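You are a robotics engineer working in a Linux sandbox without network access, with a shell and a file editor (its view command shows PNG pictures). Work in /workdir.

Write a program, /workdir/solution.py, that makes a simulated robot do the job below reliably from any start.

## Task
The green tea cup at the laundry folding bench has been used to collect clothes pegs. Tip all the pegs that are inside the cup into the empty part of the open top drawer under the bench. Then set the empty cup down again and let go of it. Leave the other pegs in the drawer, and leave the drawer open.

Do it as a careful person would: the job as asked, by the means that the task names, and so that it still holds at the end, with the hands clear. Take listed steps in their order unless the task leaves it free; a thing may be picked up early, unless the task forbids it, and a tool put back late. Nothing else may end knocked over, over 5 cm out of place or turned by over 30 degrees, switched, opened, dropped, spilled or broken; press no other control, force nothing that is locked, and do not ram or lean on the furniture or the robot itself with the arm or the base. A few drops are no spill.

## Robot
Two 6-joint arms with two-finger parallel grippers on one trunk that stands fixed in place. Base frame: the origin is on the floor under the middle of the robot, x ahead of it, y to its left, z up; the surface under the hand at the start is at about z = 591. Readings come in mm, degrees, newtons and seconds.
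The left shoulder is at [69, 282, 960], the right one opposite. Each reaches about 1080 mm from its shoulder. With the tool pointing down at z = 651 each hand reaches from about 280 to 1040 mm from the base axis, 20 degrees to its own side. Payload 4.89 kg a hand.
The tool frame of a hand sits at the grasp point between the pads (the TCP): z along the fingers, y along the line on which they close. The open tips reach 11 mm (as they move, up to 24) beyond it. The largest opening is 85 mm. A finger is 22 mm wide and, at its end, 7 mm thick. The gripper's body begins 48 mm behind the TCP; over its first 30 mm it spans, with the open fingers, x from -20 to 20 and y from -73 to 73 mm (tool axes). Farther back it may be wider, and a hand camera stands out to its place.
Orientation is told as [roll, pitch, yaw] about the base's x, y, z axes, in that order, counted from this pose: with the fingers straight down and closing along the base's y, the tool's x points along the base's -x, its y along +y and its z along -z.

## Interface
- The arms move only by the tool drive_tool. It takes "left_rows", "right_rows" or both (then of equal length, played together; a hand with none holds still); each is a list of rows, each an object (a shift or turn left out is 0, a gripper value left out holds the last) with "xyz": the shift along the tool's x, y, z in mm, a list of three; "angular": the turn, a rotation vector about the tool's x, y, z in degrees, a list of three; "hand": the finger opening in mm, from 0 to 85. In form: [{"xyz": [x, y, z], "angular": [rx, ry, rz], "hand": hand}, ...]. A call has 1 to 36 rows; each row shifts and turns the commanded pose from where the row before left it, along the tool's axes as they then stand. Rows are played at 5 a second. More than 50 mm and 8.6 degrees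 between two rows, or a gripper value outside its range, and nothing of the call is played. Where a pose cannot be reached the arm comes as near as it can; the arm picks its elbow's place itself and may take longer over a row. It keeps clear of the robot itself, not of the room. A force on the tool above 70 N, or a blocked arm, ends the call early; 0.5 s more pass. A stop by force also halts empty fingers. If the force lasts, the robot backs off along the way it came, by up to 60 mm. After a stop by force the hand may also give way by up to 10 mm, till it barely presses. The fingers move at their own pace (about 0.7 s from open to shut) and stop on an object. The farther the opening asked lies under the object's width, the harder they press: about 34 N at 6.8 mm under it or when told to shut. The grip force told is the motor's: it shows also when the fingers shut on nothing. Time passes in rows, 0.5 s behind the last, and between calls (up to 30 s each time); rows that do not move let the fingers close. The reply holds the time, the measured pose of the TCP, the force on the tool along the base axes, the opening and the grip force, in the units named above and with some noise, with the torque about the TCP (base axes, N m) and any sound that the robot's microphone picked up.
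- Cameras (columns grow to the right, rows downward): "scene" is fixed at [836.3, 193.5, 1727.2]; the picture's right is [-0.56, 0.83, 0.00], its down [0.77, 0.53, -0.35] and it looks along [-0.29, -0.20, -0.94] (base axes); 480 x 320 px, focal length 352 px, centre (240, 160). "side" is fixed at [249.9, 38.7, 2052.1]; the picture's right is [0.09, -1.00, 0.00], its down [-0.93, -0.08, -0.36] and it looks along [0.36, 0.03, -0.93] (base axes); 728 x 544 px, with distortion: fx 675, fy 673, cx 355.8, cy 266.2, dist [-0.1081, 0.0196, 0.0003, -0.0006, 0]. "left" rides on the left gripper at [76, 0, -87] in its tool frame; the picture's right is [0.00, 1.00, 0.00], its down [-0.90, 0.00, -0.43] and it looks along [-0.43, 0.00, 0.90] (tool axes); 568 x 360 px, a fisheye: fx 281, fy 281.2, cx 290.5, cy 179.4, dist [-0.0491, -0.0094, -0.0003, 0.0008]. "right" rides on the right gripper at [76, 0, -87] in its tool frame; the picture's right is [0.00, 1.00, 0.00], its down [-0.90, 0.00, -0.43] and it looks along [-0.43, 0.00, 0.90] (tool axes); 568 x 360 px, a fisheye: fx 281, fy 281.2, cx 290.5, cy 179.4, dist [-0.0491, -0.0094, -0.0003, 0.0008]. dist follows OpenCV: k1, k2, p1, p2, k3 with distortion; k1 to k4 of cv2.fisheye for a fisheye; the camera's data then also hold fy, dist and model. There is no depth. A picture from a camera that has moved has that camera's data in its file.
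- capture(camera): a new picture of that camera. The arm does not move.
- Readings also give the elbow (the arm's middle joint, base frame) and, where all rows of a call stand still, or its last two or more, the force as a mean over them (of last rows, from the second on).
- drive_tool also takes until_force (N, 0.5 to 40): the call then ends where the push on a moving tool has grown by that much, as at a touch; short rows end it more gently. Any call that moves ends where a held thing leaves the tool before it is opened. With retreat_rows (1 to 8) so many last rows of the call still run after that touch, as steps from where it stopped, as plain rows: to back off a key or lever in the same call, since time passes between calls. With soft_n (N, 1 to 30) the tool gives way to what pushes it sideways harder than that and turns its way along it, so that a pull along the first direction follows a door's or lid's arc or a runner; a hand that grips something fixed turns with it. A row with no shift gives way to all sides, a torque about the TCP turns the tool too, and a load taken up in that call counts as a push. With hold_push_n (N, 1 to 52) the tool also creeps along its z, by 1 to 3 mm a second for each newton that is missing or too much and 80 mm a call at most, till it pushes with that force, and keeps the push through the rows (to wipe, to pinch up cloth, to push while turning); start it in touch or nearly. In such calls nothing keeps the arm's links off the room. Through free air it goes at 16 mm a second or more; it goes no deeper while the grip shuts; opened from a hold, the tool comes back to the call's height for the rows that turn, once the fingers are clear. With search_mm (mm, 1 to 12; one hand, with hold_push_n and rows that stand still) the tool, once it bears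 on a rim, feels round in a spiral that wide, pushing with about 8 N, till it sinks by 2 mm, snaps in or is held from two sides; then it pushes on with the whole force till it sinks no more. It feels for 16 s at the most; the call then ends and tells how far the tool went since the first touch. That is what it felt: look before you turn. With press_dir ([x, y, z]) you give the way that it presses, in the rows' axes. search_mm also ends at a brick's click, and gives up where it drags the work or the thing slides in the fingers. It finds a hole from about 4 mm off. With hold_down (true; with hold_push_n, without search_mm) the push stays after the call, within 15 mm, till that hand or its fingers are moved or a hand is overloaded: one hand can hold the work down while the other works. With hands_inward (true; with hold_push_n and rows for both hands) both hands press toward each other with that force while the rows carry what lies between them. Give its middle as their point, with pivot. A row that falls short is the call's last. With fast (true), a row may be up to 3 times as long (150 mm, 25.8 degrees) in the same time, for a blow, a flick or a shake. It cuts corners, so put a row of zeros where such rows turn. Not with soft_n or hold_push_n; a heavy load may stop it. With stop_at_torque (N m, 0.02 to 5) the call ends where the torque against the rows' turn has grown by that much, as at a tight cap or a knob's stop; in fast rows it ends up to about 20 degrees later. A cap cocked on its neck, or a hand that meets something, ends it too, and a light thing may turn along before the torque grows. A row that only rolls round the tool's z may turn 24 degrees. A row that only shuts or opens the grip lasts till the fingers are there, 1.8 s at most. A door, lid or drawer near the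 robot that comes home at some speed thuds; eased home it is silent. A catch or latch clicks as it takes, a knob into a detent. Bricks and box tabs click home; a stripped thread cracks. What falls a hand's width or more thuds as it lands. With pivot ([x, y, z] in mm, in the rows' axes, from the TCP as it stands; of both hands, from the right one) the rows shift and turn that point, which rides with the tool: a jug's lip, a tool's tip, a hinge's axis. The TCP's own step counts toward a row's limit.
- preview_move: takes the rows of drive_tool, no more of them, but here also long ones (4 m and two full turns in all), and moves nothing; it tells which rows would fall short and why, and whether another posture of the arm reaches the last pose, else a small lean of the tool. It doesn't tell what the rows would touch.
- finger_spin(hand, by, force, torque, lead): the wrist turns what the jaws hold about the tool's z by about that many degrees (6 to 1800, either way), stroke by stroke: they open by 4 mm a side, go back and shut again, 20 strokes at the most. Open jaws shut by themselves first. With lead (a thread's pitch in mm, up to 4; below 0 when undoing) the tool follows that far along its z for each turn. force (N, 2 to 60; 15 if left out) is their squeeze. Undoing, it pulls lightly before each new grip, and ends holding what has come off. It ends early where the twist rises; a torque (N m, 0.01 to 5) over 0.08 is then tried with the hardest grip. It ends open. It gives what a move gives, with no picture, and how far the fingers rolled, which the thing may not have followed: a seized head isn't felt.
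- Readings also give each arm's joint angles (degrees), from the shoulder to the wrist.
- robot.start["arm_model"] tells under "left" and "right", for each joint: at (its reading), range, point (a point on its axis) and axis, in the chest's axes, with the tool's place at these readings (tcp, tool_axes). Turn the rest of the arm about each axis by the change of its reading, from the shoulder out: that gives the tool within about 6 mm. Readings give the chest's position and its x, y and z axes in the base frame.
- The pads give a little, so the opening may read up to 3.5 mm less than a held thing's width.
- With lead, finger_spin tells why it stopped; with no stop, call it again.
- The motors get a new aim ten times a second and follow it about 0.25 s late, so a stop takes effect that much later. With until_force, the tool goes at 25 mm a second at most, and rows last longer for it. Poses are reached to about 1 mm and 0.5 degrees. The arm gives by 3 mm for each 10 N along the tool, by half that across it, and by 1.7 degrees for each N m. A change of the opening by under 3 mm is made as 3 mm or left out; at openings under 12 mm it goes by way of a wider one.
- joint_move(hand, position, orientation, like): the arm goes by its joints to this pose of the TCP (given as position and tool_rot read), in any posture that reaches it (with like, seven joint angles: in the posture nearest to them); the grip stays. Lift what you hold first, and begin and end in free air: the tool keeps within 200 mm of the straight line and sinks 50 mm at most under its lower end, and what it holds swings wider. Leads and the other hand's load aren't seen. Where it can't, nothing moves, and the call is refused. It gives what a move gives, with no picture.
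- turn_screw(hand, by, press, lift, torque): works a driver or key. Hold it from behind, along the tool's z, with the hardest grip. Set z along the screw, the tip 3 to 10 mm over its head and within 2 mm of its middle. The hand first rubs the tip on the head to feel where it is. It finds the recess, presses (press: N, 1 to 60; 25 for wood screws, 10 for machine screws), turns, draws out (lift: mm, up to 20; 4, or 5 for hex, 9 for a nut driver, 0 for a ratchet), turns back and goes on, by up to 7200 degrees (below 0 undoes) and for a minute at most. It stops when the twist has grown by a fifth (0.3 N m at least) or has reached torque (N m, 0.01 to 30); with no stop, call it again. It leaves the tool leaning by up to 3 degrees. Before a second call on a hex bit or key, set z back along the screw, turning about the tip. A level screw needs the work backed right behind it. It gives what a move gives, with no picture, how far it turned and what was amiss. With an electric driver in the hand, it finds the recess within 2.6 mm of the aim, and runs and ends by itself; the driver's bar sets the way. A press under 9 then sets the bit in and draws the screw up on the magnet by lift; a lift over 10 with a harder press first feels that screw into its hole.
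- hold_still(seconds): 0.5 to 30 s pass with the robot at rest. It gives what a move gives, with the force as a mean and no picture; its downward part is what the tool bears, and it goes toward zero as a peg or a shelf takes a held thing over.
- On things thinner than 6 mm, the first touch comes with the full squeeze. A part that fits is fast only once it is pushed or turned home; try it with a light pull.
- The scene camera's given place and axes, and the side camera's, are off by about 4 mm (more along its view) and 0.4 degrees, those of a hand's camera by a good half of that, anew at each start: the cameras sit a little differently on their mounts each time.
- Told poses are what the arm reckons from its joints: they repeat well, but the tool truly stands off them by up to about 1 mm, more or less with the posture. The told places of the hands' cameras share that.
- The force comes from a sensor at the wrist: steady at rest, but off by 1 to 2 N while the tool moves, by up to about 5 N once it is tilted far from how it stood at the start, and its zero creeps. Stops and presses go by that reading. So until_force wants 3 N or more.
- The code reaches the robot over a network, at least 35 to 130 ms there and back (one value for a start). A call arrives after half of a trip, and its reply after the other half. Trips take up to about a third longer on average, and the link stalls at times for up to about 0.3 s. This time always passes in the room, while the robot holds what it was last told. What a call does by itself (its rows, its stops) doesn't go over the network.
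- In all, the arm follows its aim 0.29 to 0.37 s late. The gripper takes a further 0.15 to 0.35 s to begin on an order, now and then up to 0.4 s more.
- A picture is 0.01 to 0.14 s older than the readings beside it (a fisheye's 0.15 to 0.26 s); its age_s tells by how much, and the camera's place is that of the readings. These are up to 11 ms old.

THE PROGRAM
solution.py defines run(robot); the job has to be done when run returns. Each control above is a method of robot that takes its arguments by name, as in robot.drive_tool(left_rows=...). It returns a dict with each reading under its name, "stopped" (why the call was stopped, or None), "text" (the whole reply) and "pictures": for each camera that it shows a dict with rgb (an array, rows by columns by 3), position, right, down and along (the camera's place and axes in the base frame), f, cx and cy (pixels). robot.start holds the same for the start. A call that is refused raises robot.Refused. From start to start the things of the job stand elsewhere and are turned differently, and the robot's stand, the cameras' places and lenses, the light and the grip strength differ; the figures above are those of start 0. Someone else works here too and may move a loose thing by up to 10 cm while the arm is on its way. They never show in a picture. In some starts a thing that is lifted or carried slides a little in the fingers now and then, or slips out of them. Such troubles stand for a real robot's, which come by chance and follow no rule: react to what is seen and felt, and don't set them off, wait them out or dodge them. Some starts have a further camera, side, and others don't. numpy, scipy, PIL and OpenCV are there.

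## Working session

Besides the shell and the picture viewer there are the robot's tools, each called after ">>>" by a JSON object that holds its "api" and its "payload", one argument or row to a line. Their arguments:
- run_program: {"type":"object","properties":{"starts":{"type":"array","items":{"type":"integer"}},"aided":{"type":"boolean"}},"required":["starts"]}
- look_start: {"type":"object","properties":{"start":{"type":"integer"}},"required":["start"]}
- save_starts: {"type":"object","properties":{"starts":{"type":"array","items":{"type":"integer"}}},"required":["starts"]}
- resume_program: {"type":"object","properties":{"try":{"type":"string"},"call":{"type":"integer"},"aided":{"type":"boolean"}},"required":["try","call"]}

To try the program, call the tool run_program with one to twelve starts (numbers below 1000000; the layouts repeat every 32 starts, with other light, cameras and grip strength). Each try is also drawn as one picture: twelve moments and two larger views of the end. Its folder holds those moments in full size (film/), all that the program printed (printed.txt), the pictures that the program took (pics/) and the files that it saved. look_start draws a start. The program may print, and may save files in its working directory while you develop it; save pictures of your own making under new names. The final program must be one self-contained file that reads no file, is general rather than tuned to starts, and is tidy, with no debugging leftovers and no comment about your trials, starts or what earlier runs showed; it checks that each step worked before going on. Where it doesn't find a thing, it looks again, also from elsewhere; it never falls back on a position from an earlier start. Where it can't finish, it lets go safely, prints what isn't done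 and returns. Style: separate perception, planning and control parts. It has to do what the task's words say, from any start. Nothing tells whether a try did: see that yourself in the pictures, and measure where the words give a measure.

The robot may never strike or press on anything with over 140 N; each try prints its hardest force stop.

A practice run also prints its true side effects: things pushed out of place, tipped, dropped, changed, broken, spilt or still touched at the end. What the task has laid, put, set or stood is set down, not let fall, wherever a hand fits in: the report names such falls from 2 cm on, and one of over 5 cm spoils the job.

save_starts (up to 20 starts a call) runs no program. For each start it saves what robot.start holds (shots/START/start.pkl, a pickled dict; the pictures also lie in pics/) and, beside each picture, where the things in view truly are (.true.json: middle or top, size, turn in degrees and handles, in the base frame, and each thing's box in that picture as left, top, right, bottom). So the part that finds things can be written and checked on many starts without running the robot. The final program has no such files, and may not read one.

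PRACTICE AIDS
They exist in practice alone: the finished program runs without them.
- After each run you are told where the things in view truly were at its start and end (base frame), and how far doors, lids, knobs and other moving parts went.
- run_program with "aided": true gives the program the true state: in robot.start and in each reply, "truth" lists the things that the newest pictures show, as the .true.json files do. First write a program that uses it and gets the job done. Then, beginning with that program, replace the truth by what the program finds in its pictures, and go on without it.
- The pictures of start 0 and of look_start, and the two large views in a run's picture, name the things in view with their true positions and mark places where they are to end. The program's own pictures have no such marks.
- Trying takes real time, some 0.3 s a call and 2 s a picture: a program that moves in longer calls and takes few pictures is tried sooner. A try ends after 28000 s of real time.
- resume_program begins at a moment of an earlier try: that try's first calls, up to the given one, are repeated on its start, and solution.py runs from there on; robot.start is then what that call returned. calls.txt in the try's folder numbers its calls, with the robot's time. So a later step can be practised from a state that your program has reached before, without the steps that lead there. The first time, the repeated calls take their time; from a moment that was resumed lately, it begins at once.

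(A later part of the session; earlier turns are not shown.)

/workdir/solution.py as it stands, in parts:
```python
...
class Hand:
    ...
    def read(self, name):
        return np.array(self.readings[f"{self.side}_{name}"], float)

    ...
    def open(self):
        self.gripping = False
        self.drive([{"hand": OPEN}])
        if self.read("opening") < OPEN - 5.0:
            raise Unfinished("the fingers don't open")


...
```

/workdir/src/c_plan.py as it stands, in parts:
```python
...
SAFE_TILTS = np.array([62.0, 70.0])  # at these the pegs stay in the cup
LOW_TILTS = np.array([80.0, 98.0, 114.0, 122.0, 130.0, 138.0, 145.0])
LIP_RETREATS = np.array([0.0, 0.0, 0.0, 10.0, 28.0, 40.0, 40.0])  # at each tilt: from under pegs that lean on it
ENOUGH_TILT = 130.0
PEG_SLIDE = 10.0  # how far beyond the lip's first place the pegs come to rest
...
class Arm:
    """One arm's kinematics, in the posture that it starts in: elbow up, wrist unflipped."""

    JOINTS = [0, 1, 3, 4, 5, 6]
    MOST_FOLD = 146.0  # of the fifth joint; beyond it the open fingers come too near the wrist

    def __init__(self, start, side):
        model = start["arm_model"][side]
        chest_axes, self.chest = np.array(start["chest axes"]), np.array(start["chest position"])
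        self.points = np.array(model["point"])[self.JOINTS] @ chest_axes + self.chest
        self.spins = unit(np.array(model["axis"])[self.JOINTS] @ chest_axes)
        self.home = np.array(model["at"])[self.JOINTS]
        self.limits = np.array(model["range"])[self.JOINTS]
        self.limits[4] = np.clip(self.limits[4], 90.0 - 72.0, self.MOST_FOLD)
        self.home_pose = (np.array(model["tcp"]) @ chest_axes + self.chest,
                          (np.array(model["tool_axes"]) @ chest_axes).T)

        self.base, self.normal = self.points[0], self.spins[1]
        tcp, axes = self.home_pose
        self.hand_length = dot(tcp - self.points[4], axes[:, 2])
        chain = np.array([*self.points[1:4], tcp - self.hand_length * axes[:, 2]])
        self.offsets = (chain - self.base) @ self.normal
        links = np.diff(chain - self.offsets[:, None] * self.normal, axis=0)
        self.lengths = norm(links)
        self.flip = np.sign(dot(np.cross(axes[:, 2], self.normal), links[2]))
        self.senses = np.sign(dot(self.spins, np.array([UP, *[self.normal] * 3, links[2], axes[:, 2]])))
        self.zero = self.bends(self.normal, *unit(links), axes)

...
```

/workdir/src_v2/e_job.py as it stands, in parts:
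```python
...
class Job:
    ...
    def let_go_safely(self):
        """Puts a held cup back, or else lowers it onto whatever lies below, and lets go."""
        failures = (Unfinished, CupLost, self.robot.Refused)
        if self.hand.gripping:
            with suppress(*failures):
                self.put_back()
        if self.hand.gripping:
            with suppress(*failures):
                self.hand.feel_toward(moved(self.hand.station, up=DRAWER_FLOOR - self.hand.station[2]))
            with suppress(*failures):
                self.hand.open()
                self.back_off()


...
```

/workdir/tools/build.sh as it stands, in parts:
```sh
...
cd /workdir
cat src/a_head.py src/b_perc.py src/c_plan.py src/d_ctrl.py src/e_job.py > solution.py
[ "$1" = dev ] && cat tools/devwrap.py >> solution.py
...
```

>>> {"api": "run_program", "payload": {
  "starts": [331,22,330,329,25,28,13,17],
  "aided": true
}}

```text
start 331: the program ran to its end; ended at 73 s after 29 calls; force stops 0; side effects: none; picture: runs/017_start331/film.png
truly, at the start (base frame, mm): tea cup middle [955.0, -11.0, 911.0], turned 93.0 degrees; laundry chest top drawer middle [535.0, 25.0, 644.0], slid to 300.0 (shut 0.0, open 420.0); clothes peg middle [960.0, -12.0, 908.0], turned 111.0 degrees; clothes peg middle [962.0, -16.0, 908.0], turned 111.0 degrees; hand towel middle [729.0, 303.0, 853.0], its own corners [[705.0, 561.0, 854.0], [483.0, 358.0, 853.0], [751.0, 57.0, 854.0], [974.0, 261.0, 854.0]], 100% lying open
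truly, at the end (base frame, mm): tea cup middle [957.0, -12.0, 911.0], turned 80.0 degrees; laundry chest top drawer middle [535.0, 25.0, 644.0], slid to 300.0 (shut 0.0, open 420.0); clothes peg middle [641.0, -101.0, 596.0], turned 123.0 degrees; clothes peg middle [643.0, -106.0, 596.0], turned 120.0 degrees; hand towel middle [729.0, 303.0, 853.0], its own corners [[705.0, 561.0, 854.0], [483.0, 358.0, 853.0], [751.0, 57.0, 854.0], [974.0, 261.0, 854.0]], 100% lying open
truly, parts that move: laundry chest top drawer slides from 0 (shut) to 420 (open) mm: 300 at the start, 300 to 300 on the way, 300 at the end; clothes peg jaw turns from 0 (shut) to 17 (open) degrees: 5.7 at the start, 5.7 to 5.7 on the way, 5.7 at the end; clothes peg jaw turns from 0 (shut) to 17 (open) degrees: 5.8 at the start, 5.7 to 5.8 on the way, 5.7 at the end; clothes peg jaw turns from 0 (shut) to 17 (open) degrees: 5.6 at the start, 5.6 to 5.6 on the way, 5.6 at the end; clothes peg jaw turns from 0 (shut) to 17 (open) degrees: 5.7 at the start, 5.7 to 5.7 on the way, 5.7 at the end; clothes peg jaw turns from 0 (shut) to 17 (open) degrees: 5.6 at the start, 5.6 to 5.6 on the way, 5.6 at the end; clothes peg jaw turns from 0 (shut) to 17 (open) degrees: 5.7 at the start, 5.7 to 5.7 on the way, 5.7 at the end; clothes peg jaw turns from 0 (shut) to 17 (open) degrees: 5.5 at the start, 5.5 to 5.5 on the way, 5.5 at the end
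Done: the pegs lie in the drawer and the empty cup stands on the bench.
grip 30/46 27/46 27/47 empty 27/46 empty 27/44 72.8

start 22: the program ran to its end; ended at 70 s after 28 calls; force stops 0; side effects: none; picture: runs/017_start22/film.png
truly, at the start (base frame, mm): tea cup middle [967.0, -54.0, 911.0], turned -11.0 degrees; laundry chest top drawer middle [535.0, -45.0, 644.0], slid to 300.0 (shut 0.0, open 420.0); clothes peg middle [977.0, -56.0, 908.0], turned 71.0 degrees; clothes peg middle [975.0, -61.0, 908.0], turned 71.0 degrees; hand towel middle [729.0, 233.0, 853.0], its own corners [[705.0, 490.0, 854.0], [483.0, 287.0, 853.0], [751.0, -14.0, 854.0], [974.0, 190.0, 854.0]], 100% lying open
truly, at the end (base frame, mm): tea cup middle [972.0, -56.0, 911.0], turned 0.0 degrees; laundry chest top drawer middle [535.0, -45.0, 644.0], slid to 300.0 (shut 0.0, open 420.0); clothes peg middle [657.0, -181.0, 596.0], turned 74.0 degrees; clothes peg middle [656.0, -186.0, 596.0], turned 77.0 degrees; hand towel middle [729.0, 233.0, 853.0], its own corners [[705.0, 490.0, 854.0], [483.0, 287.0, 853.0], [751.0, -14.0, 854.0], [974.0, 190.0, 854.0]], 100% lying open
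truly, parts that move: laundry chest top drawer slides from 0 (shut) to 420 (open) mm: 300 at the start, 300 to 300 on the way, 300 at the end; clothes peg jaw turns from 0 (shut) to 17 (open) degrees: 5.7 at the start, 5.7 to 5.7 on the way, 5.7 at the end; clothes peg jaw turns from 0 (shut) to 17 (open) degrees: 5.6 at the start, 5.6 to 5.6 on the way, 5.6 at the end; iron heat dial turns from 0 (shut) to 270 (open) degrees: 0 at the start, 0 to 0 on the way, 0 at the end; clothes peg jaw turns from 0 (shut) to 17 (open) degrees: 5.7 at the start, 5.7 to 5.7 on the way, 5.7 at the end; clothes peg jaw turns from 0 (shut) to 17 (open) degrees: 5.6 at the start, 5.6 to 5.6 on the way, 5.6 at the end; clothes peg jaw turns from 0 (shut) to 17 (open) degrees: 5.7 at the start, 5.7 to 5.7 on the way, 5.7 at the end; clothes peg jaw turns from 0 (shut) to 17 (open) degrees: 5.6 at the start, 5.6 to 5.6 on the way, 5.6 at the end
Done: the pegs lie in the drawer and the empty cup stands on the bench.
grip 30/45 31/55 35/55 empty 29/54 empty 34/54 69.8

start 330: the program ran to its end; ended at 77 s after 29 calls; force stops 0; side effects: none; picture: runs/017_start330/film.png
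truly, at the start (base frame, mm): tea cup middle [895.0, -62.0, 911.0], turned 42.0 degrees; laundry chest top drawer middle [535.0, 25.0, 644.0], slid to 300.0 (shut 0.0, open 420.0); clothes peg middle [898.0, -66.0, 908.0], turned 55.0 degrees; clothes peg middle [895.0, -71.0, 908.0], turned 55.0 degrees; hand towel middle [729.0, 303.0, 853.0], its own corners [[705.0, 561.0, 854.0], [483.0, 358.0, 853.0], [751.0, 57.0, 854.0], [974.0, 261.0, 854.0]], 100% lying open; clothes peg jaw middle [900.0, -64.0, 908.0], turned to 5.7 degrees (shut 0.0, open 17.0); clothes peg jaw middle [903.0, -59.0, 908.0], turned to 5.6 degrees (shut 0.0, open 17.0)
truly, at the end (base frame, mm): tea cup middle [899.0, -63.0, 911.0], turned 50.0 degrees; laundry chest top drawer middle [535.0, 25.0, 644.0], slid to 300.0 (shut 0.0, open 420.0); clothes peg middle [609.0, -96.0, 596.0], turned 132.0 degrees; clothes peg middle [612.0, -100.0, 596.0], turned 128.0 degrees; hand towel middle [729.0, 303.0, 853.0], its own corners [[705.0, 561.0, 854.0], [483.0, 358.0, 853.0], [751.0, 57.0, 854.0], [974.0, 261.0, 854.0]], 100% lying open
truly, parts that move: laundry chest top drawer slides from 0 (shut) to 420 (open) mm: 300 at the start, 300 to 300 on the way, 300 at the end; clothes peg jaw turns from 0 (shut) to 17 (open) degrees: 5.7 at the start, 5.7 to 5.7 on the way, 5.7 at the end; clothes peg jaw turns from 0 (shut) to 17 (open) degrees: 5.6 at the start, 5.6 to 5.6 on the way, 5.6 at the end; clothes peg jaw turns from 0 (shut) to 17 (open) degrees: 5.7 at the start, 5.7 to 5.7 on the way, 5.7 at the end; clothes peg jaw turns from 0 (shut) to 17 (open) degrees: 5.6 at the start, 5.6 to 5.6 on the way, 5.6 at the end; clothes peg jaw turns from 0 (shut) to 17 (open) degrees: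 5.7 at the start, 5.7 to 5.7 on the way, 5.7 at the end; clothes peg jaw turns from 0 (shut) to 17 (open) degrees: 5.6 at the start, 5.6 to 5.6 on the way, 5.6 at the end; clothes peg jaw turns from 0 (shut) to 17 (open) degrees: 6.2 at the start, 6.2 to 6.2 on the way, 6.2 at the end
Done: the pegs lie in the drawer and the empty cup stands on the bench.
grip 19/45 18/44 19/45 empty 19/44 empty 17/38 77.1

start 329: the program ran to its end; ended at 73 s after 28 calls; force stops 0; side effects: none; picture: runs/017_start329/film.png
truly, at the start (base frame, mm): tea cup middle [1024.0, -27.0, 911.0], turned 68.0 degrees; laundry chest top drawer middle [605.0, 25.0, 644.0], slid to 300.0 (shut 0.0, open 420.0); clothes peg middle [1031.0, -21.0, 908.0], turned 145.0 degrees; clothes peg middle [1035.0, -24.0, 908.0], turned 145.0 degrees
truly, at the end (base frame, mm): tea cup middle [1026.0, -29.0, 911.0], turned 64.0 degrees; laundry chest top drawer middle [605.0, 25.0, 644.0], slid to 300.0 (shut 0.0, open 420.0); clothes peg middle [682.0, -77.0, 596.0], turned 56.0 degrees; clothes peg middle [679.0, -81.0, 596.0], turned 53.0 degrees
truly, parts that move: laundry chest top drawer slides from 0 (shut) to 420 (open) mm: 300 at the start, 300 to 300 on the way, 300 at the end; clothes peg jaw turns from 0 (shut) to 17 (open) degrees: 5.6 at the start, 5.6 to 5.6 on the way, 5.6 at the end; clothes peg jaw turns from 0 (shut) to 17 (open) degrees: 5.6 at the start, 5.6 to 5.6 on the way, 5.6 at the end; clothes peg jaw turns from 0 (shut) to 17 (open) degrees: 5.7 at the start, 5.7 to 5.7 on the way, 5.7 at the end; clothes peg jaw turns from 0 (shut) to 17 (open) degrees: 5.7 at the start, 5.7 to 5.7 on the way, 5.7 at the end; clothes peg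 jaw turns from 0 (shut) to 17 (open) degrees: 5.6 at the start, 5.6 to 5.6 on the way, 5.6 at the end; clothes peg jaw turns from 0 (shut) to 17 (open) degrees: 5.7 at the start, 5.7 to 5.7 on the way, 5.7 at the end; clothes peg jaw turns from 0 (shut) to 17 (open) degrees: 5.6 at the start, 5.6 to 5.6 on the way, 5.6 at the end
Done: the pegs lie in the drawer and the empty cup stands on the bench.
grip 27/45 26/45 23/50 empty 26/45 empty 27/45 72.7

start 25: the program ran to its end; ended at 72 s after 28 calls; force stops 0; side effects: none; picture: runs/017_start25/film.png
truly, at the start (base frame, mm): tea cup middle [561.0, -628.0, 911.0], turned -96.0 degrees; laundry chest top drawer middle [346.0, -310.0, 644.0], slid to 300.0 (shut 0.0, open 420.0); clothes peg middle [559.0, -633.0, 908.0], turned -76.0 degrees; hand towel middle [680.0, -251.0, 853.0], its own corners [[845.0, -51.0, 854.0], [544.0, -38.0, 853.0], [522.0, -441.0, 854.0], [823.0, -454.0, 854.0]], 100% lying open
truly, at the end (base frame, mm): tea cup middle [559.0, -625.0, 911.0], turned -100.0 degrees; laundry chest top drawer middle [346.0, -310.0, 644.0], slid to 300.0 (shut 0.0, open 420.0); clothes peg middle [352.0, -492.0, 593.0], turned -80.0 degrees; hand towel middle [680.0, -251.0, 853.0], its own corners [[845.0, -51.0, 854.0], [544.0, -38.0, 853.0], [522.0, -441.0, 854.0], [823.0, -454.0, 854.0]], 100% lying open; clothes peg jaw middle [352.0, -494.0, 605.0], turned to 5.5 degrees (shut 0.0, open 17.0)
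truly, parts that move: laundry chest top drawer slides from 0 (shut) to 420 (open) mm: 300 at the start, 300 to 300 on the way, 300 at the end; clothes peg jaw turns from 0 (shut) to 17 (open) degrees: 5.7 at the start, 5.7 to 5.7 on the way, 5.7 at the end; clothes peg jaw turns from 0 (shut) to 17 (open) degrees: 5.6 at the start, 5.6 to 5.6 on the way, 5.6 at the end; clothes peg jaw turns from 0 (shut) to 17 (open) degrees: 5.7 at the start, 5.7 to 5.7 on the way, 5.7 at the end; clothes peg jaw turns from 0 (shut) to 17 (open) degrees: 5.7 at the start, 5.7 to 5.7 on the way, 5.7 at the end; clothes peg jaw turns from 0 (shut) to 17 (open) degrees: 5.6 at the start, 5.6 to 5.6 on the way, 5.6 at the end; clothes peg jaw turns from 0 (shut) to 17 (open) degrees: 5.7 at the start, 5.7 to 5.7 on the way, 5.7 at the end; clothes peg jaw turns from 0 (shut) to 17 (open) degrees: 5.6 at the start, 5.6 to 5.6 on the way, 5.6 at the end
Done: the pegs lie in the drawer and the empty cup stands on the bench.
grip 29/45 26/45 27/46 empty 30/47 empty 32/46 71.6

start 28: the program ran to its end; ended at 126 s after 37 calls; force stops 0; side effects: none; picture: runs/017_start28/film.png
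truly, at the start (base frame, mm): tea cup middle [1010.0, 62.0, 911.0], turned -124.0 degrees; laundry chest top drawer middle [570.0, 61.0, 644.0], slid to 300.0 (shut 0.0, open 420.0); clothes peg middle [1009.0, 73.0, 908.0], turned -112.0 degrees; clothes peg middle [1010.0, 78.0, 907.0], turned -112.0 degrees; hand towel middle [764.0, 339.0, 853.0], its own corners [[740.0, 596.0, 854.0], [518.0, 393.0, 853.0], [787.0, 92.0, 854.0], [1009.0, 296.0, 854.0]], 100% lying open
truly, at the end (base frame, mm): tea cup middle [1009.0, 60.0, 911.0], turned -128.0 degrees; laundry chest top drawer middle [570.0, 61.0, 644.0], slid to 300.0 (shut 0.0, open 420.0); clothes peg middle [662.0, -94.0, 596.0], turned 175.0 degrees; clothes peg middle [668.0, -94.0, 596.0], turned 171.0 degrees; hand towel middle [764.0, 339.0, 853.0], its own corners [[740.0, 596.0, 854.0], [518.0, 393.0, 853.0], [787.0, 92.0, 854.0], [1009.0, 296.0, 854.0]], 100% lying open
truly, parts that move: laundry chest top drawer slides from 0 (shut) to 420 (open) mm: 300 at the start, 300 to 300 on the way, 300 at the end; clothes peg jaw turns from 0 (shut) to 17 (open) degrees: 5.6 at the start, 5.6 to 5.6 on the way, 5.6 at the end; clothes peg jaw turns from 0 (shut) to 17 (open) degrees: 5.7 at the start, 5.7 to 5.7 on the way, 5.7 at the end; iron heat dial turns from 0 (shut) to 270 (open) degrees: 0 at the start, 0 to 0 on the way, 0 at the end; clothes peg jaw turns from 0 (shut) to 17 (open) degrees: 5.6 at the start, 5.6 to 5.6 on the way, 5.6 at the end; clothes peg jaw turns from 0 (shut) to 17 (open) degrees: 5.5 at the start, 5.5 to 5.5 on the way, 5.5 at the end; clothes peg jaw turns from 0 (shut) to 17 (open) degrees: 5.7 at the start, 5.7 to 5.7 on the way, 5.7 at the end; clothes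 peg jaw turns from 0 (shut) to 17 (open) degrees: 5.7 at the start, 5.7 to 5.7 on the way, 5.7 at the end
Done: the pegs lie in the drawer and the empty cup stands on the bench.
grip 26/47 27/48 27/49 empty 27/50 empty 27/48 126.2

start 13: the program ran to its end; ended at 74 s after 29 calls; force stops 0; side effects: none; picture: runs/017_start13/film.png
truly, at the start (base frame, mm): tea cup middle [1008.0, -47.0, 911.0], turned 10.0 degrees; laundry chest top drawer middle [570.0, -10.0, 644.0], slid to 300.0 (shut 0.0, open 420.0); clothes peg middle [1013.0, -53.0, 907.0], turned 41.0 degrees; clothes peg middle [1009.0, -56.0, 907.0], turned 39.0 degrees; hand towel middle [764.0, 268.0, 853.0], its own corners [[740.0, 526.0, 854.0], [518.0, 322.0, 853.0], [787.0, 22.0, 854.0], [1009.0, 225.0, 854.0]], 100% lying open
truly, at the end (base frame, mm): tea cup middle [1008.0, -47.0, 911.0], turned 10.0 degrees; laundry chest top drawer middle [570.0, -10.0, 644.0], slid to 300.0 (shut 0.0, open 420.0); clothes peg middle [667.0, -90.0, 596.0], turned 45.0 degrees; clothes peg middle [664.0, -93.0, 596.0], turned 43.0 degrees; hand towel middle [764.0, 268.0, 853.0], its own corners [[740.0, 526.0, 854.0], [518.0, 322.0, 853.0], [787.0, 22.0, 854.0], [1009.0, 225.0, 854.0]], 100% lying open
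truly, parts that move: laundry chest top drawer slides from 0 (shut) to 420 (open) mm: 300 at the start, 300 to 300 on the way, 300 at the end; clothes peg jaw turns from 0 (shut) to 17 (open) degrees: 5.7 at the start, 5.7 to 5.7 on the way, 5.7 at the end; clothes peg jaw turns from 0 (shut) to 17 (open) degrees: 5.6 at the start, 5.6 to 5.6 on the way, 5.6 at the end; iron heat dial turns from 0 (shut) to 270 (open) degrees: 0 at the start, 0 to 0 on the way, 0 at the end; clothes peg jaw turns from 0 (shut) to 17 (open) degrees: 5.7 at the start, 5.7 to 5.7 on the way, 5.7 at the end; clothes peg jaw turns from 0 (shut) to 17 (open) degrees: 5.6 at the start, 5.6 to 5.6 on the way, 5.6 at the end; clothes peg jaw turns from 0 (shut) to 17 (open) degrees: 5.7 at the start, 5.7 to 5.7 on the way, 5.7 at the end; clothes peg jaw turns from 0 (shut) to 17 (open) degrees: 5.6 at the start, 5.6 to 5.6 on the way, 5.6 at the end
Done: the pegs lie in the drawer and the empty cup stands on the bench.
grip 27/46 26/46 26/48 empty 27/47 empty 27/46 74.1

start 17: the program ran to its end; ended at 110 s after 48 calls; force stops 0; side effects: none; picture: runs/017_start17/film.png
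truly, at the start (base frame, mm): tea cup middle [597.0, -618.0, 911.0], turned -81.0 degrees; laundry chest top drawer middle [396.0, -310.0, 644.0], slid to 300.0 (shut 0.0, open 420.0); clothes peg middle [588.0, -610.0, 908.0], turned -66.0 degrees; clothes peg middle [586.0, -606.0, 907.0], turned -66.0 degrees; clothes peg jaw middle [590.0, -613.0, 910.0], turned to 5.9 degrees (shut 0.0, open 17.0); clothes peg jaw middle [592.0, -618.0, 911.0], turned to 5.8 degrees (shut 0.0, open 17.0)
truly, at the end (base frame, mm): tea cup middle [600.0, -625.0, 911.0], turned -96.0 degrees; laundry chest top drawer middle [396.0, -310.0, 644.0], slid to 300.0 (shut 0.0, open 420.0); clothes peg middle [398.0, -503.0, 597.0], turned -85.0 degrees; clothes peg middle [398.0, -500.0, 593.0], turned -85.0 degrees; clothes peg jaw middle [398.0, -504.0, 606.0], turned to 5.0 degrees (shut 0.0, open 17.0)
truly, parts that move: laundry chest top drawer slides from 0 (shut) to 420 (open) mm: 300 at the start, 300 to 300 on the way, 300 at the end; clothes peg jaw turns from 0 (shut) to 17 (open) degrees: 5.9 at the start, 5.9 to 5.9 on the way, 5.9 at the end; clothes peg jaw turns from 0 (shut) to 17 (open) degrees: 5.8 at the start, 5.8 to 5.8 on the way, 5.8 at the end; clothes peg jaw turns from 0 (shut) to 17 (open) degrees: 5.9 at the start, 5.9 to 5.9 on the way, 5.9 at the end; clothes peg jaw turns from 0 (shut) to 17 (open) degrees: 6 at the start, 6 to 6 on the way, 6 at the end; clothes peg jaw turns from 0 (shut) to 17 (open) degrees: 6 at the start, 6 to 6 on the way, 6 at the end; clothes peg jaw turns from 0 (shut) to 17 (open) degrees: 6.1 at the start, 6.1 to 6.1 on the way, 6.1 at the end; clothes peg jaw turns from 0 (shut) to 17 (open) degrees: 5.7 at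 the start, 5.7 to 5.7 on the way, 5.7 at the end
Done: the pegs lie in the drawer and the empty cup stands on the bench.
grip 18/46 24/63 REGRIP 24/62 grip 17/43 17/45 17/45 empty 19/44 empty 19/44 109.8
```

```bash
cd /workdir && python3 - <<'EOF'
def sub(f,a,b):
    s=open(f).read(); assert s.count(a)==1,(f,a,s.count(a)); open(f,'w').write(s.replace(a,b))
sub('src/c_plan.py','''    MOST_FOLD = 146.0  # of the fifth joint; beyond it the open fingers come too near the wrist
''','''    FOLDS = (18.0, 146.0)  # of the fifth joint; outside of them the wrist is nearly singular or near the fingers
''')
sub('src/c_plan.py','np.clip(self.limits[4], 90.0 - 72.0, self.MOST_FOLD)','np.clip(self.limits[4], *self.FOLDS)')
sub('src/c_plan.py','''LOW_TILTS = np.array([80.0, 98.0, 114.0, 122.0, 130.0, 138.0, 145.0])
LIP_RETREATS = np.array([0.0, 0.0, 0.0, 10.0, 28.0, 40.0, 40.0])  # at each tilt: from under pegs that lean on it
''','''LOW_TILTS = np.array([80.0, 98.0, 114.0, 122.0, 130.0, 138.0, 145.0])  # taken just over the drawer's floor
LIP_RETREATS = np.array([0.0, 0.0, 0.0, 10.0, 28.0, 40.0, 40.0])  # meanwhile, so that pegs leaning on it fall flat
''')
sub('src/e_job.py','''        failures = (Unfinished, CupLost, self.robot.Refused)
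''','')
s=open('src/e_job.py').read().replace('suppress(*failures)','suppress(Exception)'); open('src/e_job.py','w').write(s)
sub('src/e_job.py','Done: the pegs lie in the drawer and','Done: the pegs are in the drawer and')
EOF
grep -n "MOST_FOLD\|90.0 - 72" -r src; tools/build.sh; awk 'length > 120 {print FNR": "length}' solution.py
python3 - <<'EOF'
import ast,re,collections
src=open('/workdir/solution.py').read(); t=ast.parse(src)
words=collections.Counter(re.findall(r'[A-Za-z_]\w*',src))
names=[n.name for n in ast.walk(t) if isinstance(n,(ast.FunctionDef,ast.ClassDef))]+[x.id for n in ast.walk(t) if isinstance(n,ast.Assign) for g in n.targets for x in ast.walk(g) if isinstance(x,ast.Name)]+[a.asname or a.name for n in ast.walk(t) if isinstance(n,(ast.Import,ast.ImportFrom)) for a in n.names]
print('used once:',sorted({n for n in names if words[n]<2}))
print([l for l in src.split('\n') if re.search(r'\bopen\(|truth|pickle|trial|earlier|print\(',l)])
EOF
md5sum solution.py
```

```text
1149 solution.py
used once: ['run']
['            trials = [points] + [outline(values + nudge, view.eye)[0] for nudge in 0.1 * np.eye(len(values))]', '            miss = dot(unit(np.array(trials) - view.eye) - rays, outward) * view.focal[0]', '    def open(self):', '        self.hand.open()', '                self.hand.open()', '                self.hand.open()', '        print("Done: the pegs are in the drawer and the empty cup stands on the bench.")', '        print(f"Not done: {reason}.",']
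34964faef5e80e604fbffed5e40bc1cb  solution.py
```

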